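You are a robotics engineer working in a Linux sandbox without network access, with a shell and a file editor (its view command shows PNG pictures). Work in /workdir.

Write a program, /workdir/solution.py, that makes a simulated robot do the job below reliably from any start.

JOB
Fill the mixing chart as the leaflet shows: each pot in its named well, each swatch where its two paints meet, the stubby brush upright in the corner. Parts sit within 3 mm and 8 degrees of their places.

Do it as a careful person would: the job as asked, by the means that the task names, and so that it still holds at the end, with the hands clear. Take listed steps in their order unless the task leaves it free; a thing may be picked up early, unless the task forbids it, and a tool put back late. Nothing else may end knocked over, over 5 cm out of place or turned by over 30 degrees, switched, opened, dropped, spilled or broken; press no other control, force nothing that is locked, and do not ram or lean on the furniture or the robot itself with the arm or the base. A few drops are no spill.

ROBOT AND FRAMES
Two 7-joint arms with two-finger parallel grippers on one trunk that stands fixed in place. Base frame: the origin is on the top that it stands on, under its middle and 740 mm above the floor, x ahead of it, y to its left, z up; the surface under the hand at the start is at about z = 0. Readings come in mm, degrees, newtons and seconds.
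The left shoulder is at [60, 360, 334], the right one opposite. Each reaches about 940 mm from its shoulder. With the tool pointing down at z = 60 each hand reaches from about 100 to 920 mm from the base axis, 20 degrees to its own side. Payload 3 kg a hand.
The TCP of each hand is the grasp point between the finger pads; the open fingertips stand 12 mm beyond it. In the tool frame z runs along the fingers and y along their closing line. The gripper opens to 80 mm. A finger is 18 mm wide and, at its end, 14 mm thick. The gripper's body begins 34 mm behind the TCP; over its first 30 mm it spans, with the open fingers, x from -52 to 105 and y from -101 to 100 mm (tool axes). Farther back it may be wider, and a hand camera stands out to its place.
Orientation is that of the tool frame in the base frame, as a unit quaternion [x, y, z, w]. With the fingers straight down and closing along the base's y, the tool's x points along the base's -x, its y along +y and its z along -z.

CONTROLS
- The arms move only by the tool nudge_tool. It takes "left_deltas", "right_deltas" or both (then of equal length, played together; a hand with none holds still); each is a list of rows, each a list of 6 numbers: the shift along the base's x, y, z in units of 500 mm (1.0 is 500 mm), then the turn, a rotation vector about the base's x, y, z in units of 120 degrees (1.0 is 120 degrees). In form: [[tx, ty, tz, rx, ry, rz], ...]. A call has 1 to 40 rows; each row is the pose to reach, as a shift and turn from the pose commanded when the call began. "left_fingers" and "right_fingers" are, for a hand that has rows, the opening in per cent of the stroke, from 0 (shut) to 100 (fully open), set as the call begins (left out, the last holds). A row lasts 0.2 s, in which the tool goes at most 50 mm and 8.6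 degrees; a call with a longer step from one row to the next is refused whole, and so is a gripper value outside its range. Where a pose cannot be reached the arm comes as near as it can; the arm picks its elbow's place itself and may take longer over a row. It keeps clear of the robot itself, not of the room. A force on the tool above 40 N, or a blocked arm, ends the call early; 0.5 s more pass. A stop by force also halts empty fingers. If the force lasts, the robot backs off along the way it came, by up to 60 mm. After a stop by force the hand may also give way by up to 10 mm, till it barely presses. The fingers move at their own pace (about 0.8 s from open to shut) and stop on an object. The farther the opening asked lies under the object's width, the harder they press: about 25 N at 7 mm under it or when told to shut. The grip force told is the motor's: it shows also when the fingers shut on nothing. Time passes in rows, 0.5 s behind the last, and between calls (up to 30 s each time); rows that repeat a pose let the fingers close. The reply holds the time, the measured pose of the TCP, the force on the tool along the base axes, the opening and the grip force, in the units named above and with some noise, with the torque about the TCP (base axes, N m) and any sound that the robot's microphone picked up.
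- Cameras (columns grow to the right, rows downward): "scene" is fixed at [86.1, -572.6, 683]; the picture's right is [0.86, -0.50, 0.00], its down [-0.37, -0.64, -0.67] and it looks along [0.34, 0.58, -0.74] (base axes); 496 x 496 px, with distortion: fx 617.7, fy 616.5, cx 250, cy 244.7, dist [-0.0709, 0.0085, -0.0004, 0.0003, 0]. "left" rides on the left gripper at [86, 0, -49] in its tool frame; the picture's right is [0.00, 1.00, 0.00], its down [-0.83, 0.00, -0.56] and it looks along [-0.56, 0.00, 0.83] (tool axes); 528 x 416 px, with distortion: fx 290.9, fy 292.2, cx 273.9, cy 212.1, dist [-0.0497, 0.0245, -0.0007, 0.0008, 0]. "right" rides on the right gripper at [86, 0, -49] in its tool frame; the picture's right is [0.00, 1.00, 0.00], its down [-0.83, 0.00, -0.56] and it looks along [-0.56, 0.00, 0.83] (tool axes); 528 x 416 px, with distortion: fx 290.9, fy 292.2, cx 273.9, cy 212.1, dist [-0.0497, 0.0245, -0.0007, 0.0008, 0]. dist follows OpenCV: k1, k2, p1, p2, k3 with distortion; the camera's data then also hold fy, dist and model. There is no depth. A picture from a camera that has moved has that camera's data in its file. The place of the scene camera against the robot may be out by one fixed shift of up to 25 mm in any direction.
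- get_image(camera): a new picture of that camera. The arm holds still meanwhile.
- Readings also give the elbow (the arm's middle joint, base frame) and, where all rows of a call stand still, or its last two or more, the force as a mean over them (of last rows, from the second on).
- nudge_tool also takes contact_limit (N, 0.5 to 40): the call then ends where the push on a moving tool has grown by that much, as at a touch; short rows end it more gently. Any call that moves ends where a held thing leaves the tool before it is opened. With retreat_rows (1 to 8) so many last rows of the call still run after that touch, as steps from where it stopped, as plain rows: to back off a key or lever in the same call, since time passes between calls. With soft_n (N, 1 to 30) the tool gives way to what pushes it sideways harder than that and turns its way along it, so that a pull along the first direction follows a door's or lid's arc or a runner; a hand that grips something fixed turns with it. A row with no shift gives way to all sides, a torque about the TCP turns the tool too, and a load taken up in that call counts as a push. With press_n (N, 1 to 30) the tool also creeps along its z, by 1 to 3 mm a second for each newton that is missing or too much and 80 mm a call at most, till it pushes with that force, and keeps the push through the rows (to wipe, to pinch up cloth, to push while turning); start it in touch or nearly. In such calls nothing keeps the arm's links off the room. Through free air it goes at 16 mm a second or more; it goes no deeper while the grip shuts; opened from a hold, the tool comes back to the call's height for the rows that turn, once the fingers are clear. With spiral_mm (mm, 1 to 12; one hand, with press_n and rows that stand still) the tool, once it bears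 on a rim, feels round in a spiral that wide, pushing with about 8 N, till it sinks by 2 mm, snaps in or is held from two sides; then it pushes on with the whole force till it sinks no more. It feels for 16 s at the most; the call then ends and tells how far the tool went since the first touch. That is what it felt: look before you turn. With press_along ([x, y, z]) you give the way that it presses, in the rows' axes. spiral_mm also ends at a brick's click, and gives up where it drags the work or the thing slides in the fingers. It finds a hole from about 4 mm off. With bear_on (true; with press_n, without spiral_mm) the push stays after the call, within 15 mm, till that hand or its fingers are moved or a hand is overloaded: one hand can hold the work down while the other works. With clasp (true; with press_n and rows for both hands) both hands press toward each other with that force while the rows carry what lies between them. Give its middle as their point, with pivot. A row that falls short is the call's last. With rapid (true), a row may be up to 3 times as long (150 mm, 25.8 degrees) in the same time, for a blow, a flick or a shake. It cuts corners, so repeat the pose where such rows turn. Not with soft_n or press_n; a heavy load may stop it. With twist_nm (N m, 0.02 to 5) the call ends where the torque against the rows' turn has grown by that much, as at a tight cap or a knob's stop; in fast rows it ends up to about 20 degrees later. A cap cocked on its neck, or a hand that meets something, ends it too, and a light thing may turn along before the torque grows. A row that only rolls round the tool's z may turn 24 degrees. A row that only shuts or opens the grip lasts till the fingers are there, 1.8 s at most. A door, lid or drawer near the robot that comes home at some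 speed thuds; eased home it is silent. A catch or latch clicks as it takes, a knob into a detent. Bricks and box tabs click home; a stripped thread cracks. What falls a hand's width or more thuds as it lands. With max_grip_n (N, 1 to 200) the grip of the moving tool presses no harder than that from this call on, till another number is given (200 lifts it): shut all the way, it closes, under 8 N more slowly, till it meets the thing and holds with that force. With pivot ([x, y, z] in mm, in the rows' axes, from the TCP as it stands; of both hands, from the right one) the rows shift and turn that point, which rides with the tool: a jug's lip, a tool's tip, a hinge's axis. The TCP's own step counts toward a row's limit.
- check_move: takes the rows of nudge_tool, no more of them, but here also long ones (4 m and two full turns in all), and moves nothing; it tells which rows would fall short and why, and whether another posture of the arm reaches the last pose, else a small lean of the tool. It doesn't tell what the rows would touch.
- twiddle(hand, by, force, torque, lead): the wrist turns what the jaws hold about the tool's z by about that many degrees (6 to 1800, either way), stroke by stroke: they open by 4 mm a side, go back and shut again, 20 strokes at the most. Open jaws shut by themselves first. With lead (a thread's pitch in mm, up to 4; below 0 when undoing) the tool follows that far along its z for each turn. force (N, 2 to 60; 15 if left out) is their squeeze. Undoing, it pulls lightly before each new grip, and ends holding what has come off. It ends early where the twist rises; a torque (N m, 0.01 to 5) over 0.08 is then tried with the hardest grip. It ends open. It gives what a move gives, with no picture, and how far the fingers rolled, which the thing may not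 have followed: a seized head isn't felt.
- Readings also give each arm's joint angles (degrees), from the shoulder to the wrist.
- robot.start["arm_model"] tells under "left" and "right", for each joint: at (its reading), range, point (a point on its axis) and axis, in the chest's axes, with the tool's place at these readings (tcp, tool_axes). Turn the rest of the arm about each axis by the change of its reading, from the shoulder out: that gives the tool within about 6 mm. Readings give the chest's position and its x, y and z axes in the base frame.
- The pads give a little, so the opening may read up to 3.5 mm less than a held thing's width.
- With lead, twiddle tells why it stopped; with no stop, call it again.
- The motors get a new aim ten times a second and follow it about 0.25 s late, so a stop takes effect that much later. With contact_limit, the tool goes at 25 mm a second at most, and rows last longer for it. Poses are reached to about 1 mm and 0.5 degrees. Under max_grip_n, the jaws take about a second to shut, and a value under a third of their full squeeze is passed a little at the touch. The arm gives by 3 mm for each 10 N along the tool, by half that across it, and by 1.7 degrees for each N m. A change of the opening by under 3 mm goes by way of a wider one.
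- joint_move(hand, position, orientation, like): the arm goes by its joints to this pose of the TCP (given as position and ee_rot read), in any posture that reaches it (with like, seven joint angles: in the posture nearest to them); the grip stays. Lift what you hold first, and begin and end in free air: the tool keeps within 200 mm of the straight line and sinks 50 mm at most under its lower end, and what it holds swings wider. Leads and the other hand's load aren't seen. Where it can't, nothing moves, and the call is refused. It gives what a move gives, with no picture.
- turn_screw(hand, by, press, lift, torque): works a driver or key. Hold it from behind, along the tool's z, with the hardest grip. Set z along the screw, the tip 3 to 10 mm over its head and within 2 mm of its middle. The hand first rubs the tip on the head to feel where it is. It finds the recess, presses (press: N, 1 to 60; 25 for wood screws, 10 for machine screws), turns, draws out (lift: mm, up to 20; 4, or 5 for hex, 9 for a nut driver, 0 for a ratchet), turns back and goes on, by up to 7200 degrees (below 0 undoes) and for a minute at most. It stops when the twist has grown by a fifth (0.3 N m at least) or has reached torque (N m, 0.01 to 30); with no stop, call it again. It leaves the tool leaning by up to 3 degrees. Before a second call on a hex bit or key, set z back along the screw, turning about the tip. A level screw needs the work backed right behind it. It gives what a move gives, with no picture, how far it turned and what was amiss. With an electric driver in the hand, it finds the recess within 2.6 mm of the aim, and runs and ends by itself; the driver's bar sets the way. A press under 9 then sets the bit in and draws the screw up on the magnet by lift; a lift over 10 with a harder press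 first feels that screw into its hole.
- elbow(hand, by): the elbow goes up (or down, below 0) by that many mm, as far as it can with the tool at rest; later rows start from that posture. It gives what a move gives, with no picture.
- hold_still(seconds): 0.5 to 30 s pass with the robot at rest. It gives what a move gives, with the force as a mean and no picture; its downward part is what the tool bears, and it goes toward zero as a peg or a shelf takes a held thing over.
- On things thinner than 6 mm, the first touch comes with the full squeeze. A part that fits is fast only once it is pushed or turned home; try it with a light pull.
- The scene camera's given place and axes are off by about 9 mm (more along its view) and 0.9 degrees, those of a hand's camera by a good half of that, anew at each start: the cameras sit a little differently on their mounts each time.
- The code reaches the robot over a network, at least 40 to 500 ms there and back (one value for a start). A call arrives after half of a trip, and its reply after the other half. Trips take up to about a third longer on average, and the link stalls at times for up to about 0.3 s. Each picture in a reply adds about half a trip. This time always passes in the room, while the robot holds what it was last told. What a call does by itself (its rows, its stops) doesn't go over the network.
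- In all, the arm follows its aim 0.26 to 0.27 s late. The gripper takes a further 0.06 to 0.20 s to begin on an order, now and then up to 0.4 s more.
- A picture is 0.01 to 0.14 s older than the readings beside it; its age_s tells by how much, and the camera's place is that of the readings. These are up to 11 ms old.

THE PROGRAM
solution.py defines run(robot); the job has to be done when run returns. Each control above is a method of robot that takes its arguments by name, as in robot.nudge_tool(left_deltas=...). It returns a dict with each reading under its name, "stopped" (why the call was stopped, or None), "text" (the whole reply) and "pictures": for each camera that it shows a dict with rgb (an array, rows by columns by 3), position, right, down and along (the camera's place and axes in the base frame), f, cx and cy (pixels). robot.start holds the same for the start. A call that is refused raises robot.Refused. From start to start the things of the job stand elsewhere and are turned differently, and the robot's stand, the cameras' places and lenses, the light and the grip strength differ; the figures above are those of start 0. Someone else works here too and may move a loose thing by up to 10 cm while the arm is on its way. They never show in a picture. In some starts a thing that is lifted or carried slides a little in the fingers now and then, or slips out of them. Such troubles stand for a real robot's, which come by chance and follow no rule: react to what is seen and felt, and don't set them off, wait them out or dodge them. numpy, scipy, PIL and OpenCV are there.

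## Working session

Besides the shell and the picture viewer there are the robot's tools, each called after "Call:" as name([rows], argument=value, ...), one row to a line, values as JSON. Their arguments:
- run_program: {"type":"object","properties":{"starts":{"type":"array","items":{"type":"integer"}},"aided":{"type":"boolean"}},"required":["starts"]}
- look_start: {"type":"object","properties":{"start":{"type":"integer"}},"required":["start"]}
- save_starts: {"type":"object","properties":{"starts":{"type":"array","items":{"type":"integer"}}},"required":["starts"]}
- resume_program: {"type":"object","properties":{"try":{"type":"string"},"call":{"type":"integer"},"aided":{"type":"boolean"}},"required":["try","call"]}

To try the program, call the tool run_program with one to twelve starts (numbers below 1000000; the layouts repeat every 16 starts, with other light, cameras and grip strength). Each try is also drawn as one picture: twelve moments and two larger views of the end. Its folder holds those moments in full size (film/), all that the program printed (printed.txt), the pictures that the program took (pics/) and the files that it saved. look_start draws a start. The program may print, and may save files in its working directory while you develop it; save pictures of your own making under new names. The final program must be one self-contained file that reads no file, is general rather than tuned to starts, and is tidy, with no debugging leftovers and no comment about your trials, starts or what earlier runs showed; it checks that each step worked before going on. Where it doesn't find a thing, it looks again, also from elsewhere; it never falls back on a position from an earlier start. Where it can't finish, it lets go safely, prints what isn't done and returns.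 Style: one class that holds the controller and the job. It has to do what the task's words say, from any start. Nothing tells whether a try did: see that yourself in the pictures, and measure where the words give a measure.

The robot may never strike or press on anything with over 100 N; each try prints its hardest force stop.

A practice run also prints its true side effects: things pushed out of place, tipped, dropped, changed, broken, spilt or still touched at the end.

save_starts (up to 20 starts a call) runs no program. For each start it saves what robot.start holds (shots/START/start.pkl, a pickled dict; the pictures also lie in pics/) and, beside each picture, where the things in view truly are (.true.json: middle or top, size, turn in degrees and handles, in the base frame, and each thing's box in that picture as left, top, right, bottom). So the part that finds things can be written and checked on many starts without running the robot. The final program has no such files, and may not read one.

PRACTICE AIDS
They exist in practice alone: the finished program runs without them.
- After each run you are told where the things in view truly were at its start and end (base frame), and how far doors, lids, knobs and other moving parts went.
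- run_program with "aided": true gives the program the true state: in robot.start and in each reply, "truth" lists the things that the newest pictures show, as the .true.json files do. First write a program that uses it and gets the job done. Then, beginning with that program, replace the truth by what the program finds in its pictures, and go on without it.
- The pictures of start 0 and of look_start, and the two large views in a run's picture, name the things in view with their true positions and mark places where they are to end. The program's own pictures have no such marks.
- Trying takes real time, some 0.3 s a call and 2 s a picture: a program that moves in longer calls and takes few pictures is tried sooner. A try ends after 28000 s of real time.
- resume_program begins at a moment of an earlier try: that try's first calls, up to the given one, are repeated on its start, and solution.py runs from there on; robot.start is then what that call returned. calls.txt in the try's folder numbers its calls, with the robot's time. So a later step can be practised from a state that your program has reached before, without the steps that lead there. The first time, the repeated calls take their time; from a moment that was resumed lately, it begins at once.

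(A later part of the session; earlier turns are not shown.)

```bash
cd /workdir; for r in 9 5; do echo == $r; grep -E "INSERT|GAUGE|peck" runs/013_start$r/log.txt | grep -vE "^$" | cut -c18-190 | sed -n '25,110p' | sed 's/  */ /g' | cut -c1-120; done
```

```text
== 9
 peck [ 0.34 -0.36 0.43] [0.41 0.7 1.1 ]
 INSERT black pot left True 3 [ 0.34 -0.36 0.43] [420.6 46.7 40.2] y-30 t2
 GAUGE white pot False [-0.2 0.4 -0. -0.1 0.4 0. ] 0.71 [-0.3 0.4 -0.1 -0.1 0.5 0. ] 0.71 [-0.3 0.4 -0.1 -0.1 0.5 0. ] 0
 peck [ 0.03 -0.64 -0.13] [-0.2 -0.4 -0.3]
 INSERT white pot left True 1 [ 0.03 -0.64 -0.13] [368.4 295.4 39.4] y-0 t15
 GAUGE blue pot False [-0.2 1.2 -0.1 0.2 0.7 -0. ] 0.76 [-0.6 1.1 -0.8 0.2 0.5 -0. ] 0.76 [-1.8 1. -3.7 0.3 -0.3 0. ] 0.
 peck [ 0.14 -0.27 6.39] [ 0.58 1.3 -1.1 ]
 peck [-0.39 -0.32 6.9 ] [ 1.12 -0.32 0.7 ]
 peck [-1.02 -0.69 7.6 ] [ 0.88 -0.59 -0.1 ]
 peck [ 0.89 -0.08 6. ] [-0.27 1.38 -0.6 ]
 peck [ 0.71 -1.77 7.59] [-0.73 0.42 0.9 ]
 peck [-2.13 0.35 8. ] [ 0.4 -0.72 0. ]
 peck [ 0.48 -0.91 7. ] [-0.2 0.36 0.6 ]
 INSERT blue pot left True 7 [ 0.91 0.24 -0.1 ] [317.7 295.5 40.2] y-15 t29
 GAUGE red pot False [-1.2 0.8 -0.1 0. -0.2 0. ] 0.84 [-0.8 0.8 -0.5 -0. -1.4 -0. ] 0.83 [-2.7 0.7 -0.9 -0. 4.9 -0. ] 0.
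 peck [-0.23 -0.04 6.29] [1. 0.1 0. ]
 peck [ 0.47 -1.04 6.59] [-0.4 0.2 0.2]
 peck [-0.63 -0.74 6.99] [ 0.9 -0.3 1.8]
 peck [ 1.37 -0.34 -0.31] [-0.5 0.4 0.9]
 INSERT red pot left True 4 [ 1.37 -0.34 -0.31] [269. 296.7 39.5] y-90 t54
 GAUGE cream swatch False [-1.4 0.7 -0. 0.1 -0.6 0.9] 0.69 [-1.9 0.9 -0.7 0.1 -1.3 0.6] 0.73 [-5.3 0.1 -3.2 -0.1 1.5 0.2
 peck [-0.72 0.05 6.87] [-0.1 -0.2 0.7]
 peck [ 1.17 -0. 7.97] [-0.1 -0.3 0.2]
 peck [0.08 0.07 7.77] [-1.49 -0.72 0.9 ]
 peck [-1.21 -0.45 0.17] [0.09 0.4 1.5 ]
 INSERT cream swatch left True 4 [-1.21 -0.46 0.17] [369.1 231.3 35.6] y-91 t-1
 GAUGE pale pink swatch False [-1.4 0.3 -0.2 0. -1.2 -0.2] 0.78 [-3.3 0.1 -1.7 0.1 0.2 -0.2] 0.75 [-4.2 0.1 -2.2 -0. 0.7
 peck [-0.24 0.72 0.42] [-0.5 0.1 -0.3]
 INSERT pale pink swatch right True 1 [-0.24 0.71 0.42] [369.4 168.8 36.1] y90 t-1
 GAUGE mint swatch False [-1.4 0.2 -0.4 0.1 -0.3 0.2] 0.84 [-2.2 0.2 -0.9 0.1 -0.1 0.1] 0.85 [-3.5 -0.2 -1.5 0.1 0.1 0.2
 GAUGE mint swatch False [-0.9 -0.4 0. -0.1 0.3 0.1] 0.77 [-2. -0.5 -0.8 -0. 1.6 -0.2] 0.72 [-1. -0.4 -0. -0.1 0.4 0.1] 
 peck [-0.55 0.61 6.57] [-0.8 -0.1 0.4]
 peck [0.77 0.39 7.47] [ 0.1 0.3 -0.2]
 peck [-1.52 0.01 -0.33] [-0.9 -0.3 0.3]
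 INSERT mint swatch right True 3 [-1.52 0. -0.33] [369.2 108.9 35.5] y90 t0
 GAUGE grey swatch False [-0.3 1.2 0.1 0. 0.4 -0.2] 0.77 [-0.2 1.3 0.2 0. 0.5 -0.4] 0.76 [-1.9 1.1 -0.2 0.1 0.7 0.2] 0.7
 peck [-0.48 0.03 7.51] [1. 0.3 0.7]
 peck [0.1 0.04 7.12] [ 0.1 0.3 -0.6]
 peck [-2.01 -0.33 0.61] [-1.8 0.21 -0.8 ]
 INSERT grey swatch left True 3 [-2.01 -0.34 0.61] [369.3 44.8 36.2] y-90 t-15
 GAUGE leaf green swatch False [ 0.5 -0.3 0.5 0. 0.9 0.2] 0.78 [ 0.9 -0.2 0.7 0.1 1. 0.1] 0.77 [-4.2 0.9 -1.6 0. 1.1 0.2
 peck [-0.86 -0.29 6.9 ] [0.7 0.5 0. ]
 peck [-1.62 0.16 0.8 ] [ 0.2 -0.3 1.5]
 INSERT leaf green swatch left True 2 [-1.62 0.15 0.8 ] [315.1 232.2 36.1] y180 t-14
 GAUGE violet swatch False [-1.1 -0.2 -0.3 0. -0.5 0.4] 0.76 [-2.1 -0.2 -1.1 0.1 -0.6 0.4] 0.79 [-2.4 -0.2 -1.3 0.1 -0.4
 peck [-1.17 0.51 -0.2 ] [-0.3 -0.1 0.7]
 INSERT violet swatch right True 1 [-1.17 0.51 -0.2 ] [319.5 169. 35.2] y90 t-0
 GAUGE teal swatch False [-0.4 0.1 -0.3 0. -0.2 -0.2] 0.72 [-1.7 -0.2 -1.3 -0.1 0.6 0.2] 0.74 [-1.9 -0.2 -1.4 -0.1 0.6 0
 peck [-0.89 0.44 -0.01] [-0.3 0.3 0. ]
 INSERT teal swatch right True 1 [-0.89 0.44 -0.01] [319.5 108.5 35.7] y90 t-0
 GAUGE navy swatch False [-1. -0.2 -0.3 -0. -0.4 -0.1] 0.75 [-1.7 -0.3 -0.7 -0. -0.2 -0.1] 0.76 [-3.1 -0.2 -1.5 0. 0.2 0
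 peck [-0.55 0.61 6.76] [-0.5 -1.1 -0.3]
 peck [-1.85 0.11 6.26] [ 0.1 -0.2 0.1]
 peck [0.35 0.4 7.36] [-0.8 0.5 -0.4]
 peck [-0.64 -0.47 -0.13] [-0.6 0.4 0.8]
 INSERT navy swatch right True 4 [-0.64 -0.47 -0.13] [318.6 44.3 36.5] y90 t-1
 GAUGE orange swatch False [-0.6 -0.2 -0.3 0.1 -0.4 0.3] 0.74 [-1.8 -0.1 -1.2 0. -0.2 -0. ] 0.77 [-3. -0.2 -1.7 -0. 0.1 
 peck [-0.81 0.18 -0.24] [ 0.2 -0.6 0.8]
 INSERT orange swatch right True 1 [-0.81 0.18 -0.24] [269.3 231.4 35.8] y90 t-0
 GAUGE crimson swatch False [-0.9 0.2 -0.4 0. -0.9 0.2] 0.78 [-2. 0.2 -1.1 0.1 -0.6 0.4] 0.80 [-3.2 0.2 -1.7 0. -0.3 0.4
 peck [-0.92 -0.2 -0.24] [0.8 0.3 0.3]
 INSERT crimson swatch right True 1 [-0.92 -0.2 -0.24] [268.7 169.1 35.6] y90 t-1
 GAUGE brown swatch False [-1.6 -0.3 -0.2 0. -0.6 0.1] 0.77 [-2.2 -0.3 -0.7 0.1 -0.4 0.1] 0.77 [-2.6 -0.3 -1. 0.1 -0.2 0
 peck [-1.21 0.24 -0.23] [-0.4 -0.5 0.4]
 INSERT brown swatch right True 1 [-1.21 0.24 -0.23] [269.5 106.6 36. ] y90 t-1
 GAUGE maroon swatch False [-0.1 0.1 -0.3 0.1 -0.6 -0.2] 0.78 [-0.8 0. -0.8 0.1 -0.4 -0.2] 0.79 [-1.2 -0. -1. 0.1 -0.3 -
 peck [-1.4 0.47 6.36] [ 0.59 -1.1 -1.3 ]
 peck [-0.9 -0.23 -0.34] [ 0.2 -0.8 1.2]
 INSERT maroon swatch right True 2 [-0.9 -0.23 -0.34] [268.9 45.9 35.3] y90 t-1
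 GAUGE brush SLID [-0.9 0.8 0.2 -0.2 -1.9 -0. ] 0.52 [ 0.5 0.8 2. -0.3 -2.6 -0.1] 0.61 [-3.1 0.5 -0.6 0. -5.4 0. ] 0.64
 GAUGE brush False [-1.2 -0.3 0.1 0.1 0.3 -0. ] 0.67 [ 1. -0.1 1.4 -0.1 2.1 0. ] 0.66 [ 5.3 0. 4.1 -0.5 5. 0.1] 0.59
 peck [0.5 0.02 5.73] [ 1.91 -0.3 -0.1 ]
 peck [-0.56 -0.18 6.74] [ 0.31 -0.06 2.1 ]
 peck [1.13 0.02 0.29] [-0.44 -0.56 1. ]
 INSERT brush left True 3 [1.13 0.03 0.29] [425.9 297.9 67.7] y-150 t-5
== 5
 GAUGE cream swatch False [-1.3 0.1 -0.1 -0.1 1.3 0.7] 0.67 [-2.6 0.4 -1.8 -0. 0.2 0.2] 0.79 [-2.8 0.4 -2. -0. 0.3 0.2] 
 peck [ 0.61 -0.56 7.5 ] [0.2 0.2 0.9]
 peck [-0.5 -0.17 7.1 ] [-0.4 0.4 -0.2]
 peck [0.99 0.95 8.2 ] [ 0.01 -0.8 -0.4 ]
 peck [-1.51 0.72 8.1 ] [ 0.21 -0.9 0.3 ]
 peck [0.79 0.77 8.1 ] [-0.9 -0.01 0.8 ]
 peck [1. 1.16 8.59] [-0. 0.2 -0.5]
 peck [-2.38 -0.08 7.69] [0.9 0.41 0.7 ]
 INSERT cream swatch right True 7 [-0.86 -0.41 0.2 ] [368.9 182.6 35.1] y90 t1
 GAUGE pale pink swatch False [-1.9 -1.4 -0.2 0. -1.4 0.1] 0.74 [-4.5 -0.9 -2.5 0. 1.2 0.2] 0.77 [-5.3 -0.9 -3.1 0. 1.5 
 peck [-0.31 -0.37 6.92] [-0.9 1. 0.4]
 peck [ 0.19 -0.37 7.72] [-1. -0.6 1. ]
 peck [0.9 1.14 7.71] [-0.5 0.9 0.6]
 peck [-1.06 0.34 -0.18] [ 0.4 -0.4 0.2]
 INSERT pale pink swatch left True 4 [-1.06 0.34 -0.18] [368.6 120.6 34.8] y-90 t-1
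 GAUGE mint swatch False [-2.5 -1.1 -0.1 0. 0. 0.1] 0.79 [-3.1 -1. -0.6 0. 0.5 -0. ] 0.80 [-4.3 -1. -1.4 0. 1. -0.5] 0.8
 peck [-0.94 0.73 6.37] [-0.3 -0.9 -0.2]
 peck [0.66 0.94 7.67] [-0.1 1. 0.5]
 peck [-1.01 -0.16 6.29] [-3. 0.3 -0.7]
 peck [ 1.03 -0.05 7.05] [ 1. 0.1 -0.1]
 peck [-0.37 -0.96 7.05] [-1. -0.5 1.2]
 peck [-2.57 -0.16 6.75] [ 1.2 -0.1 0.4]
 peck [0.23 0.25 7.15] [-0.8 -0.3 0.2]
 INSERT mint swatch left False 7 [-0.98 0.1 6.39] [369. 60.4 42.6] y-90 t-0
 GAUGE mint swatch False [-0. -0.1 -0.1 0. -0.1 0. ] 0.77 [-0.9 -0.1 -0.8 0. 0.6 -0.3] 0.76 [-0.9 -0.1 -0.8 0. 0.6 -0.3]
 peck [-0.13 0.12 7.34] [-0.2 0.1 0.4]
 peck [-1.53 0.12 5.74] [-0. 0.6 0. ]
 peck [ 1.17 -0.54 6.61] [-0.1 0.5 -0.1]
 peck [-0.53 0.06 6.54] [0.2 0.7 0.9]
 peck [-0.13 0.86 6.74] [ 0. -0.2 0.8]
 peck [1.26 0.64 6.71] [ 0.2 -0.5 0.8]
 peck [-2.74 0.34 6.41] [ 0.5 0. -0.3]
 INSERT mint swatch left True 7 [-2.4 0.25 -0.55] [368.7 59.4 35.8] y-90 t-1
 GAUGE grey swatch False [-0. 0.5 -0.2 0. 0.2 -0.5] 0.69 [-1.1 0.4 -1.4 -0. -0.1 -0.3] 0.78 [-1.4 0.5 -1.7 -0. 0.1 -0.2]
 peck [-0.19 0.89 6.97] [-0. -0.1 0. ]
 peck [-0.6 0.39 6.77] [-0.5 0.2 0.8]
 peck [0.9 0.48 7.77] [ 0.1 0.5 -0.4]
 peck [-0.23 -0.2 6.97] [-0.9 0.11 0.4 ]
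 peck [ 1.48 -1.24 7.57] [ 0.09 -1.2 1.7 ]
 peck [-1.71 -0.5 6.37] [ 0.8 0.29 -0.5 ]
 peck [1.6 0.47 7.17] [-0.4 0.4 -0.3]
 INSERT grey swatch right True 7 [-1. -0.31 0.17] [368.8 -3.1 37.8] y90 t0
 GAUGE leaf green swatch False [-1.1 0.5 -0.2 0. 0.6 -0.3] 0.67 [-1.8 0.3 -1.3 0. -0.4 0.1] 0.74 [-2.3 0.3 -1.6 0. -0.1 
 peck [-0.98 0.49 6.72] [-0.9 -1. -0.5]
 peck [0.02 0.58 7.62] [ 0.6 -0.5 -0.8]
 peck [ 1.32 -0.83 7.52] [ 1. -0.2 -0.1]
 peck [-0.58 -0.5 6.72] [-2.5 0.91 1. ]
 peck [ 0.72 -0.01 7.52] [0. 0.4 0.2]
 peck [-1.54 0.59 6.72] [-0.1 -0.9 -0.6]
 peck [1.83 1.47 7.62] [ 0.6 -0.4 -0.7]
 INSERT leaf green swatch right True 7 [-1.29 0.31 -0.08] [319.4 182.6 35.9] y90 t0
 GAUGE violet swatch SLID [ 0.2 0.6 -0. 0. -0.6 0.2] 0.80 [-0. 0.4 -2.5 0.1 -1.2 -0. ] 0.86 [-0.1 0.4 -2.9 0. -1.3 0. ] 
 GAUGE violet swatch False [-0.3 -0.2 -0. 0. -0.1 -0. ] 0.87 [-0.4 -0.1 -0.3 0. -0.2 0. ] 0.87 [-0.4 -0.1 -0.3 0. -0.2 0
 GAUGE violet swatch False [-1.8 0.3 0.2 0. 0.1 -0.2] 0.72 [-0.4 0.7 1.6 0.1 -0.3 0.1] 0.78 [-0.5 0.7 1.5 0.1 -0.2 0.1] 
 peck [-0.98 0.21 5.38] [ 0.9 -0.3 0.7]
 peck [ 0.92 -0.09 5.28] [-0.3 0.3 -0.6]
 peck [-0.18 -0.39 5.08] [0.3 0.5 0.3]
 peck [-0.17 1.41 5.28] [-0.4 0.1 0.5]
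 peck [1.72 0.2 5.18] [-0. -0.3 -0.1]
 peck [-1.68 1.02 4.98] [-1.3 -0.4 0.3]
 peck [-3.31 -0.98 3.68] [-4. 0.61 -0.5 ]
 INSERT violet swatch right True 7 [-1.34 -0.6 -1.52] [318.9 122.2 34.6] y90 t0
 GAUGE teal swatch False [-1.2 0.1 -0.3 0. -0.7 -0.1] 0.75 [-2.1 0.1 -1.1 0. -0.2 0. ] 0.77 [-2.6 0.2 -1.4 0. -0. 0. ] 0
 GAUGE teal swatch False [-0.4 0.7 -0.2 -0. -0.7 -0. ] 0.69 [-1.6 0.6 -1.1 -0. -0.3 0.2] 0.74 [-2.1 0.6 -1.5 0. -0. 0.1]
 peck [-0.74 0.08 0. ] [-0.3 0.2 0.2]
 INSERT teal swatch right True 1 [-0.74 0.08 0. ] [318.4 53.5 36.5] y90 t-1
 GAUGE navy swatch SLID [ 0.3 -1.2 -0.1 0. -1.2 -0.1] 0.64 [-0. -1.4 -0.5 0.1 -1.6 0.1] 0.67 [-2.4 -1.4 -2.5 0. 1.1 -0.7
 GAUGE navy swatch False [ 0.5 0. -0. -0. 0.1 -0.1] 0.71 [ 0.3 0. -0.2 0. 0.2 -0.1] 0.71 [ 0.3 0. -0.2 0. 0.2 -0.1] 0.71
 peck [-0.73 0.63 5.12] [-0.39 0.31 0.8 ]
 peck [0.66 0.31 5.12] [-0.39 0.51 -0.4 ]
 peck [-0.54 0.03 5.02] [-0.2 0.2 1.4]
 peck [-2.99 -0.13 4.12] [-0.89 0.52 0.1 ]
 peck [-2.16 0.36 4.1 ] [-0.81 -0.69 0.3 ]
 peck [ 0.34 -0.57 5.32] [0.92 1.28 0.3 ]
 peck [-0.55 -0.06 4.92] [ 0.79 -0.31 -1. ]
 INSERT navy swatch left True 7 [-3.76 0.78 -1.78] [318. -6.8 36.2] y-90 t1
 GAUGE orange swatch SLID [-0.4 0.4 -0.1 0.1 1.7 0.2] 0.78 [-2.6 -0. -2.4 -0.2 0.6 -0.3] 0.85 [-2.9 -0.1 -2.6 -0.2 0.6 -
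 GAUGE orange swatch False [ 0.1 1.1 0.1 -0.1 0.1 0.1] 0.74 [ 0.3 1.1 0.3 -0.1 0.1 0.1] 0.74 [ 0.3 1.1 0.3 -0.1 0.1 0.1]
 peck [-0.4 -0.26 5.53] [ 0.2 0.2 -0.1]
 peck [-0.4 -0.16 5.53] [-0.1 0.1 0.6]
 peck [ 0.7 -0.17 5.43] [-0.7 0.7 0.2]
 peck [-1.51 0.02 5.43] [ 0.4 0.1 -0.1]
 peck [0.4 1.22 5.03] [0.3 0.5 0.6]
 peck [2. 0.33 5.33] [ 0.2 -0.7 -0.3]
 peck [-0.4 1.44 5.33] [-0.3 -0.7 -0.3]
 INSERT orange swatch right True 7 [-3.22 0.58 -2.37] [266.8 179.5 34.6] y180 t1
```

```bash
cd /workdir; ls shots/0 shots/0/pics; cat shots/0/pics/*right*.true.json | head -40; ls runs/013_start5/pics | head
```

```text
shots/0:
pics
start.pkl

shots/0/pics:
000_left.json
000_left.png
000_left.true.json
000_right.json
000_right.png
000_right.true.json
000_scene.json
000_scene.png
000_scene.true.json
{"time_s": 0.0, "things": [{"name": "yellow sample pot", "centre": [359.0, 428.0, 17.0], "size": [30.0, 30.0, 35.0], "yaw": -100.0, "tilt": 0, "foot_top_z": [0.0, 35.0]}, {"name": "green sample pot", "centre": [208.0, 467.0, 17.0], "size": [30.0, 30.0, 35.0], "yaw": -47.0, "tilt": 0, "foot_top_z": [0.0, 35.0]}, {"name": "black sample pot", "centre": [428.0, 469.0, 17.0], "size": [30.0, 30.0, 35.0], "yaw": -155.0, "tilt": 0, "foot_top_z": [0.0, 35.0]}, {"name": "white sample pot", "centre": [311.0, 374.0, 17.0], "size": [30.0, 30.0, 35.0], "yaw": -149.0, "tilt": 0, "foot_top_z": [0.0, 35.0]}, {"name": "blue sample pot", "centre": [435.0, 374.0, 17.0], "size": [30.0, 30.0, 35.0], "yaw": 80.0, "tilt": 0, "foot_top_z": [0.0, 35.0]}, {"name": "red sample pot", "centre": [368.0, 489.0, 17.0], "size": [30.0, 30.0, 35.0], "yaw": -121.0, "tilt": 0, "foot_top_z": [0.0, 35.0]}, {"name": "cream swatch", "centre": [185.0, -203.0, 10.0], "size": [44.0, 22.0, 20.0], "yaw": -21.0, "tilt": 0, "foot_top_z":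 [0.0, 20.0]}, {"name": "pale pink swatch", "centre": [380.0, -300.0, 10.0], "size": [44.0, 22.0, 20.0], "yaw": 59.0, "tilt": 0, "foot_top_z": [0.0, 20.0]}, {"name": "mint swatch", "centre": [452.0, -195.0, 10.0], "size": [44.0, 22.0, 20.0], "yaw": -137.0, "tilt": 0, "foot_top_z": [0.0, 21.0], "box": [183, -9, 235, 39]}, {"name": "grey swatch", "centre": [386.0, -108.0, 10.0], "size": [44.0, 22.0, 20.0], "yaw": -108.0, "tilt": 0, "foot_top_z": [0.0, 20.0]}, {"name": "leaf green swatch", "centre": [652.0, -74.0, 10.0], "size": [44.0, 22.0, 20.0], "yaw": 120.0, "tilt": 0, "foot_top_z": [0.0, 20.0], "box": [298, 171, 336, 203]}, {"name": "violet swatch", "centre": [273.0, -138.0, 10.0], "size": [44.0, 22.0, 20.0], "yaw": 173.0, "tilt": 0, "foot_top_z": [0.0, 20.0]}, {"name": "teal swatch", "centre": [183.0, -58.0, 10.0], "size": [44.0, 22.0, 20.0], "yaw": -142.0, "tilt": 0, "foot_top_z": [0.0, 20.0]}, {"name": "navy swatch", "centre": [485.0, -132.0, 10.0], "size": [44.0, 22.0, 20.0], "yaw": 10.0, "tilt": 0, "foot_top_z": [0.0, 20.0], "box": [259, 22, 289, 74]}, {"name": "orange swatch", "centre": [521.0, -224.0, 10.0], "size": [44.0, 22.0, 20.0], "yaw": -164.0, "tilt": 0, "foot_top_z": [0.0, 20.0], "box": [172, 60, 211, 110]}, {"name": "crimson swatch", "centre": [228.0, -289.0, 10.0], "size": [44.0, 22.0, 20.0], "yaw": 40.0, "tilt": 0, "foot_top_z": [0.0, 20.0]}]}000_left.json
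000_left.png
000_right.json
000_right.png
000_scene.json
000_scene.png
006_right.json
006_right.png
010_right.json
010_right.png
```

```bash
cd /workdir; cat runs/013_start0/printed.txt; grep -E "TROUBLE|SLIP|SEEK|SCAN|PLAN|STOP|SOUND|INSERT|SLID|LOST" runs/013_start0/log.txt | sed 's/  */ /g' | cut -c1-200 | awk '$1>455' | head -150
```

```text
Not in place: yellow pot, black pot, teal swatch, navy swatch, brown swatch, maroon swatch.
calls 2532 real 4979 pecks 102 ['87:yellow pot slipped out of fingers', 'seek yellow pot', 'seek cream', 'seek pale pink', '430:grey could not be left where it sh', 'seek grey', '476:fingers got no hold of leaf green', 'seek leaf green', '503:fingers got no hold of leaf green', 'seek leaf green', '530:fingers got no hold of leaf green', 'seek leaf green', '556:fingers got no hold of leaf green', 'seek leaf green']
 460 802.5 627 INSERT grey swatch right True 3 [-1.98 0.3 -0.33] [366.6 49.2 35.2] y90 t-0
 464 806.2 633 PLAN leaf green swatch [652. -75. 10.] [-0. 0. 1.] ('left', '[651.7 -75. 21.5] y-134 t48', 70, 'layover', False)
 476 832.1 645 TROUBLE the fingers got no hold of the leaf green swatch
 477 833.2 646 SEEK leaf green swatch
 492 859.2 662 SCAN (0.45,) {} {} missing ['leaf green swatch']
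 492 859.2 670 SCAN (0.25,) {'tumbled': True} {'leaf green swatch': ([652.0, -75.0, 10.0], 1.0)} missing []
 492 859.2 673 PLAN leaf green swatch [652. -75. 10.] [ 0. -0. 1.] ('right', '[652.4 -75.3 21.9] y-133 t40', 70, 'layover', False)
 503 899.3 695 TROUBLE the fingers got no hold of the leaf green swatch
 504 900.4 695 SEEK leaf green swatch
 518 927.0 714 SCAN (0.45,) {} {} missing ['leaf green swatch']
 518 927.0 724 SCAN (0.25,) {'tumbled': True} {'leaf green swatch': ([652.0, -74.0, 10.0], 1.0)} missing []
 518 927.0 728 PLAN leaf green swatch [652. -74. 10.] [-0. 0. 1.] ('left', '[652.3 -74.3 21.5] y-133 t48', 70, 'layover', False)
 530 960.7 741 TROUBLE the fingers got no hold of the leaf green swatch
 531 961.9 741 SEEK leaf green swatch
 545 986.2 756 SCAN (0.45,) {} {} missing ['leaf green swatch']
 545 986.2 765 SCAN (0.25,) {'tumbled': True} {'leaf green swatch': ([652.0, -74.0, 10.0], 1.0)} missing []
 545 986.2 768 PLAN leaf green swatch [652. -74. 10.] [-0. 0. 1.] ('right', '[651.8 -73.9 21.5] y-133 t40', 70, 'layover', False)
 556 1025.2 788 TROUBLE the fingers got no hold of the leaf green swatch
 557 1026.5 789 SEEK leaf green swatch
 571 1052.4 806 SCAN (0.45,) {} {} missing ['leaf green swatch']
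 571 1052.4 814 SCAN (0.25,) {'tumbled': True} {'leaf green swatch': ([652.0, -74.0, 10.0], 1.0)} missing []
 571 1052.4 817 PLAN leaf green swatch [652. -74. 10.] [-0.01 0.01 1. ] ('left', '[651.9 -74.2 21.6] y-132 t48', 70, 'layover', False)
 583 1085.3 830 TROUBLE the fingers got no hold of the leaf green swatch
 584 1086.6 830 SEEK leaf green swatch
 598 1110.7 845 SCAN (0.45,) {} {} missing ['leaf green swatch']
 598 1110.7 855 SCAN (0.25,) {'tumbled': True} {'leaf green swatch': ([654.0, -75.0, 10.0], 1.0)} missing []
 598 1110.7 858 PLAN leaf green swatch [654. -75. 10.] [ 0. -0. 1.] ('right', '[653.7 -75.3 21.5] y-132 t40', 70, 'layover', False)
 609 1151.7 878 TROUBLE the fingers got no hold of the leaf green swatch
 610 1152.8 879 SEEK leaf green swatch
 624 1179.5 897 SCAN (0.45,) {} {} missing ['leaf green swatch']
 624 1179.5 907 SCAN (0.25,) {'tumbled': True} {'leaf green swatch': ([655.0, -76.0, 10.0], 1.0)} missing []
 624 1179.5 910 PLAN leaf green swatch [655. -76. 10.] [-0. -0. 1.] ('left', '[655.1 -76.2 21.5] y-131 t40', 70, 'layover', False)
 636 1213.9 924 TROUBLE the fingers got no hold of the leaf green swatch
 637 1214.9 924 SEEK leaf green swatch
 650 1234.4 936 SCAN (0.45,) {} {'leaf green swatch': ([656.0, -77.0, 10.0], 1.0)} missing []
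 650 1234.4 941 PLAN leaf green swatch [656. -77. 10.] [0. 0. 1.] ('right', '[655.9 -77.1 21.5] y-130 t40', 70, 'layover', False)
 661 1261.9 956 TROUBLE the fingers got no hold of the leaf green swatch
 662 1263.2 956 SEEK leaf green swatch
 675 1285.2 975 SCAN (0.45,) {} {'leaf green swatch': ([656.0, -77.0, 10.0], 1.0)} missing []
 675 1285.2 979 PLAN leaf green swatch [656. -77. 10.] [0. 0. 1.] ('left', '[655.9 -77.1 21.5] y-131 t40', 70, 'layover', False)
 687 1311.8 990 TROUBLE the fingers got no hold of the leaf green swatch
 688 1313.0 991 SEEK leaf green swatch
 701 1331.0 1001 SCAN (0.45,) {} {'leaf green swatch': ([656.0, -77.0, 10.0], 1.0)} missing []
 701 1331.0 1006 PLAN leaf green swatch [656. -77. 10.] [0. 0. 1.] ('right', '[656.3 -77.5 21.5] y-130 t40', 70, 'layover', False)
 712 1357.8 1021 TROUBLE the fingers got no hold of the leaf green swatch
 713 1358.9 1021 SEEK leaf green swatch
 726 1380.5 1037 SCAN (0.45,) {} {'leaf green swatch': ([656.0, -78.0, 10.0], 1.0)} missing []
 726 1380.5 1042 PLAN leaf green swatch [656. -78. 10.] [0. 0. 1.] ('left', '[656.5 -77.8 21.5] y-130 t40', 70, 'layover', False)
 738 1406.3 1054 TROUBLE the fingers got no hold of the leaf green swatch
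 739 1407.4 1055 SEEK leaf green swatch
 752 1427.7 1068 SCAN (0.45,) {} {'leaf green swatch': ([658.0, -79.0, 10.0], 1.0)} missing []
 752 1427.7 1074 PLAN leaf green swatch [658. -79. 10.] [0. 0. 1.] ('right', '[657.8 -79.3 21.5] y-129 t40', 70, 'layover', False)
 763 1456.2 1089 TROUBLE the fingers got no hold of the leaf green swatch
 764 1457.5 1090 SEEK leaf green swatch
 777 1478.7 1105 SCAN (0.45,) {} {'leaf green swatch': ([658.0, -79.0, 10.0], 1.0)} missing []
 777 1478.7 1109 PLAN leaf green swatch [658. -79. 10.] [ 0. -0. 1.] ('right', '[658.3 -79.3 21.5] y51 t-20', 70, 'layover', False)
 786 1495.5 1117 TROUBLE the fingers got no hold of the leaf green swatch
 787 1496.8 1118 SEEK leaf green swatch
 798 1509.5 1127 SCAN (0.45,) {} {'leaf green swatch': ([660.0, -80.0, 10.0], 1.0)} missing []
 798 1509.5 1130 PLAN leaf green swatch [660. -80. 10.] [ 0. -0. 1.] ('left', '[660.2 -80.4 21.5] y51 t-20', 70, 'layover', False)
 810 1533.7 1141 TROUBLE the fingers got no hold of the leaf green swatch
 811 1534.8 1141 SEEK leaf green swatch
 824 1553.4 1155 SCAN (0.45,) {} {'leaf green swatch': ([662.0, -82.0, 10.0], 1.0)} missing []
 824 1553.4 1159 PLAN violet swatch [ 273. -139. 10.] [ 0. -0. 1.] ('left', '[ 273.2 -138.7 21.5] y-97 t0', 60, 'final', False)
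 838 1579.5 1174 GAUGE violet swatch SLID [ 0.3 0.7 -0.1 0.1 1.3 0.4] 0.71 [0.6 0.8 0.4 0.1 3.3 0.3] 0.68 [-2.5 -0.4 -2.7 0.1 0.4 0.2] 0.79
 856 1610.5 1199 STOP nudge_tool stopped in row 2 (left hand): it sank and bears again, or is held from two sides; the commanded pose is now the measured one [-0.8, -0.7, 0.2] [319. 170.9 36.5] y-0 t0
 856 1610.5 1199 INSERT violet swatch left True 7 [-4.86 -1.9 -2.78] [319. 170.9 36.5] y-0 t0
 860 1614.5 1202 PLAN teal swatch [183. -59. 10.] [0. 0. 1.] ('left', '[182.6 -58.6 21.5] y-141 t0', 38, 'final', False)
 871 1632.3 1213 GAUGE teal swatch SLID [ 0.5 -0.4 -0. 0.1 -0.1 0. ] 0.20 [-0.7 -0.3 -1.2 0.1 0.6 -0.1] 0.22 [-1.8 -0.4 -7.4 0.1 -1. 0.3] 0.71
 876 1640.5 1219 INSERT teal swatch left True 1 [-1.01 -0.14 2.17] [316.6 109.2 45.7] y-90 t-1
 880 1644.2 1223 PLAN navy swatch [ 485. -133. 10.] [-0. 0. 1.] ('right', '[ 485.1 -133.1 21.5] y11 t0', 38, 'final', False)
 892 1666.3 1233 SLIP joint_move navy swatch [316.4 45.1 84.6] y90 t0 stopped (right hand): the held thing left the tool; the commanded pose is now the measured one
 892 1666.3 1233 TROUBLE the navy swatch slipped out of the fingers
 892 1666.3 1233 SEEK navy swatch
 902 1680.5 1245 SCAN (0.45,) {} {} missing ['navy swatch']
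 902 1680.5 1300 SCAN (0.25,) {'tumbled': True} {} missing ['navy swatch']
 912 1726.3 1331 SCAN (0.45,) {} {} missing ['navy swatch']
 912 1726.3 1416 SCAN (0.25,) {'tumbled': True} {'navy swatch': ([449.0, -73.0, 10.0], 1.0)} missing []
 912 1726.3 1418 PLAN navy swatch [449. -73. 10.] [-0.01 0.02 1. ] ('right', '[448.8 -73.2 21.8] y33 t-0', 38, 'final', False)
 923 1774.8 1439 GAUGE navy swatch SLID [ 1.4 0.4 -0.4 0.1 -0. 0.8] 0.71 [-0.4 0.6 -1.6 0.1 0.9 -0.2] 0.75 [-0.5 0.6 -1.7 0.1 0.9 -0.2] 0.75
 941 1802.4 1461 STOP nudge_tool stopped in row 2 (right hand): it sank and bears again, or is held from two sides; the commanded pose is now the measured one [-0.3, 1.2, 1.6] [315.9 48.9 36.2] y90 t0
 941 1802.4 1461 INSERT navy swatch right True 7 [-2.76 -0.48 -1. ] [315.9 48.9 36.2] y90 t0
 945 1806.5 1473 PLAN orange swatch [ 522. -224. 10.] [-0. 0. 1.] ('right', '[ 522.4 -224.5 21.5] y16 t0', 38, 'final', False)
 957 1832.9 1487 GAUGE orange swatch SLID [-0.7 0.6 -0.1 0. 0.7 0.6] 0.71 [-1.4 0.6 -1.2 -0. -0.2 0.7] 0.81 [-2.7 0.9 -2. 0. 0.2 0.2] 0.82
 975 1862.7 1511 STOP nudge_tool stopped in row 2 (right hand): it sank and bears again, or is held from two sides; the commanded pose is now the measured one [0.1, 0.6, 1.2] [266.5 234.1 36. ] y90 t0
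 975 1862.7 1511 INSERT orange swatch right True 7 [-3.88 -0.41 -1.9 ] [266.5 234.1 36. ] y90 t0
 979 1866.6 1524 PLAN crimson swatch [ 228. -291. 10.] [0. 0. 1.] ('left', '[ 228.2 -290.5 21.5] y-139 t-15', 38, 'final', False)
 999 1908.9 1550 PLAN crimson swatch [ 511. -247. 10.] [0. 0. 1.] ('right', '[ 510.9 -246.6 21.5] y70 t0', 38, 'final', False)
1020 1947.7 1574 INSERT crimson swatch right True 3 [-0.49 -0.46 -0.2 ] [266.4 170.5 34.7] y90 t-1
1024 1952.1 1581 PLAN brown swatch [286. -44. 10.] [ 0. -0. 1.] ('right', '[285.6 -44.1 21.5] y-8 t0', 38, 'final', False)
1041 1982.9 1602 INSERT brown swatch right True 3 [-2.14 0.03 0.35] [266.4 109.2 34.8] y90 t1
1045 1986.8 1608 PLAN maroon swatch [ 343. -236. 10.] [-0. 0. 1.] ('left', '[ 342.7 -236.2 21.5] y-20 t0', 38, 'final', False)
1061 2016.9 1626 SLIP nudge_tool maroon swatch [268. 47.4 58. ] y-90 t-0 stopped in row 2 (left hand): the force on the tool changed by as much as was asked; the commanded pose now lies on the row's l
1061 2016.9 1626 TROUBLE the maroon swatch slipped out of the fingers
1062 2018.0 1627 SEEK maroon swatch
1076 2039.7 1639 SCAN (0.45,) {} {'maroon swatch': ([265.0, 46.0, 28.0], 0.94)} missing []
1076 2039.7 1643 PLAN maroon swatch [265. 46. 28.] [ 0.03 -0.33 0.94] ('right', '[261.1 45.8 38.7] y16 t20', 70, 'layover', False)
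1085 2059.0 1652 TROUBLE the fingers got no hold of the maroon swatch
1086 2060.0 1653 SEEK maroon swatch
1097 2073.6 1664 SCAN (0.45,) {} {'maroon swatch': ([265.0, 46.0, 27.0], 0.94)} missing []
1097 2073.6 1668 PLAN maroon swatch [265. 46. 27.] [ 0.01 -0.35 0.94] ('left', '[261. 46. 38.] y16 t20', 70, 'layover', False)
1107 2096.1 1680 TROUBLE the fingers got no hold of the maroon swatch
1108 2097.2 1681 SEEK maroon swatch
1121 2116.6 1693 SCAN (0.45,) {} {'maroon swatch': ([265.0, 46.0, 28.0], 0.94)} missing []
1121 2116.6 1696 PLAN maroon swatch [265. 46. 28.] [ 0.01 -0.34 0.94] ('right', '[260.9 45.9 38.3] y16 t40', 70, 'layover', False)
1128 2131.7 1704 TROUBLE the fingers got no hold of the maroon swatch
1129 2132.8 1704 SEEK maroon swatch
1140 2145.9 1714 SCAN (0.45,) {} {'maroon swatch': ([265.0, 46.0, 28.0], 0.94)} missing []
1140 2145.9 1716 PLAN maroon swatch [265. 46. 28.] [ 0.02 -0.34 0.94] ('left', '[260.8 45.9 38.5] y16 t40', 70, 'layover', False)
1152 2169.8 1728 TROUBLE the fingers got no hold of the maroon swatch
1153 2171.1 1729 SEEK maroon swatch
1166 2190.5 1741 SCAN (0.45,) {} {'maroon swatch': ([265.0, 46.0, 27.0], 0.94)} missing []
1166 2190.5 1745 PLAN maroon swatch [265. 46. 27.] [ 0.01 -0.35 0.94] ('right', '[261. 45.4 38. ] y16 t20', 70, 'layover', False)
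1175 2209.0 1755 STOP nudge_tool stopped in row 1 (right hand): the force on the tool passed its limit at 40 N (the readings are from after the stop); the commanded pose is now the measured one [0.2, 
1175 2209.0 1755 TROUBLE the fingers got no hold of the maroon swatch
1176 2210.2 1755 SEEK maroon swatch
1187 2223.5 1764 SCAN (0.45,) {} {'maroon swatch': ([265.0, 46.0, 28.0], 0.94)} missing []
1187 2223.5 1768 PLAN maroon swatch [265. 46. 28.] [ 0.01 -0.34 0.94] ('left', '[261. 46. 38.4] y16 t20', 70, 'layover', False)
1197 2245.3 1778 TROUBLE the fingers got no hold of the maroon swatch
1198 2246.4 1779 SEEK maroon swatch
1211 2265.7 1792 SCAN (0.45,) {} {'maroon swatch': ([265.0, 46.0, 27.0], 0.94)} missing []
1211 2265.7 1795 PLAN maroon swatch [265. 46. 27.] [ 0.01 -0.35 0.94] ('right', '[261. 46.1 38.1] y16 t40', 70, 'layover', False)
1220 2284.5 1806 TROUBLE the fingers got no hold of the maroon swatch
1221 2285.6 1807 SEEK maroon swatch
1232 2298.9 1818 SCAN (0.45,) {} {'maroon swatch': ([265.0, 47.0, 27.0], 0.94)} missing []
1232 2298.9 1820 PLAN maroon swatch [265. 47. 27.] [ 0.02 -0.35 0.94] ('left', '[260.8 46.8 37.9] y16 t40', 70, 'layover', False)
1242 2320.1 1834 TROUBLE the fingers got no hold of the maroon swatch
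1243 2321.2 1835 SEEK maroon swatch
1256 2341.0 1849 SCAN (0.45,) {} {'maroon swatch': ([265.0, 47.0, 27.0], 0.94)} missing []
1256 2341.0 1855 PLAN maroon swatch [265. 47. 27.] [ 0.01 -0.34 0.94] ('right', '[260.9 46.9 38.2] y16 t20', 70, 'layover', False)
1265 2361.8 1866 TROUBLE the fingers got no hold of the maroon swatch
1266 2363.1 1867 SEEK maroon swatch
1277 2376.4 1877 SCAN (0.45,) {} {'maroon swatch': ([265.0, 47.0, 27.0], 0.94)} missing []
1277 2376.4 1883 PLAN maroon swatch [265. 47. 27.] [ 0.02 -0.35 0.94] ('left', '[260.7 47.1 38.1] y16 t20', 70, 'layover', False)
1289 2403.6 1896 TROUBLE the fingers got no hold of the maroon swatch
1290 2404.9 1897 SEEK maroon swatch
1303 2424.7 1911 SCAN (0.45,) {} {'maroon swatch': ([265.0, 47.0, 27.0], 0.94)} missing []
1303 2424.7 1914 PLAN maroon swatch [265. 47. 27.] [ 0.01 -0.35 0.94] ('right', '[260.6 46.8 37.9] y16 t40', 70, 'layover', False)
1312 2444.3 1926 TROUBLE the fingers got no hold of the maroon swatch
1313 2445.4 1927 SEEK maroon swatch
1324 2458.9 1937 SCAN (0.45,) {} {'maroon swatch': ([265.0, 46.0, 28.0], 0.94)} missing []
1324 2458.9 1942 PLAN maroon swatch [265. 46. 28.] [ 0.02 -0.34 0.94] ('left', '[260.6 46.2 38.5] y-164 t48', 70, 'layover', False)
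1334 2482.2 1953 TROUBLE the fingers got no hold of the maroon swatch
1335 2483.5 1955 SEEK maroon swatch
1348 2502.5 1968 SCAN (0.45,) {} {'maroon swatch': ([265.0, 47.0, 28.0], 0.94)} missing []
1348 2502.5 1973 PLAN maroon swatch [265. 47. 28.] [ 0.04 -0.34 0.94] ('right', '[260.6 46.1 39.1] y-164 t49', 70, 'layover', False)
1356 2522.4 1982 TROUBLE the fingers got no hold of the maroon swatch
1357 2523.5 1983 SEEK maroon swatch
1370 2541.5 1995 SCAN (0.45,) {} {'maroon swatch': ([265.0, 46.0, 27.0], 0.93)} missing []
1370 2541.5 1999 PLAN brush [485. 566. 40.] [-0. -0. 1.] ('left', '[485.4 565.5 53. ] y30 t0', 36, 'final', False)
```

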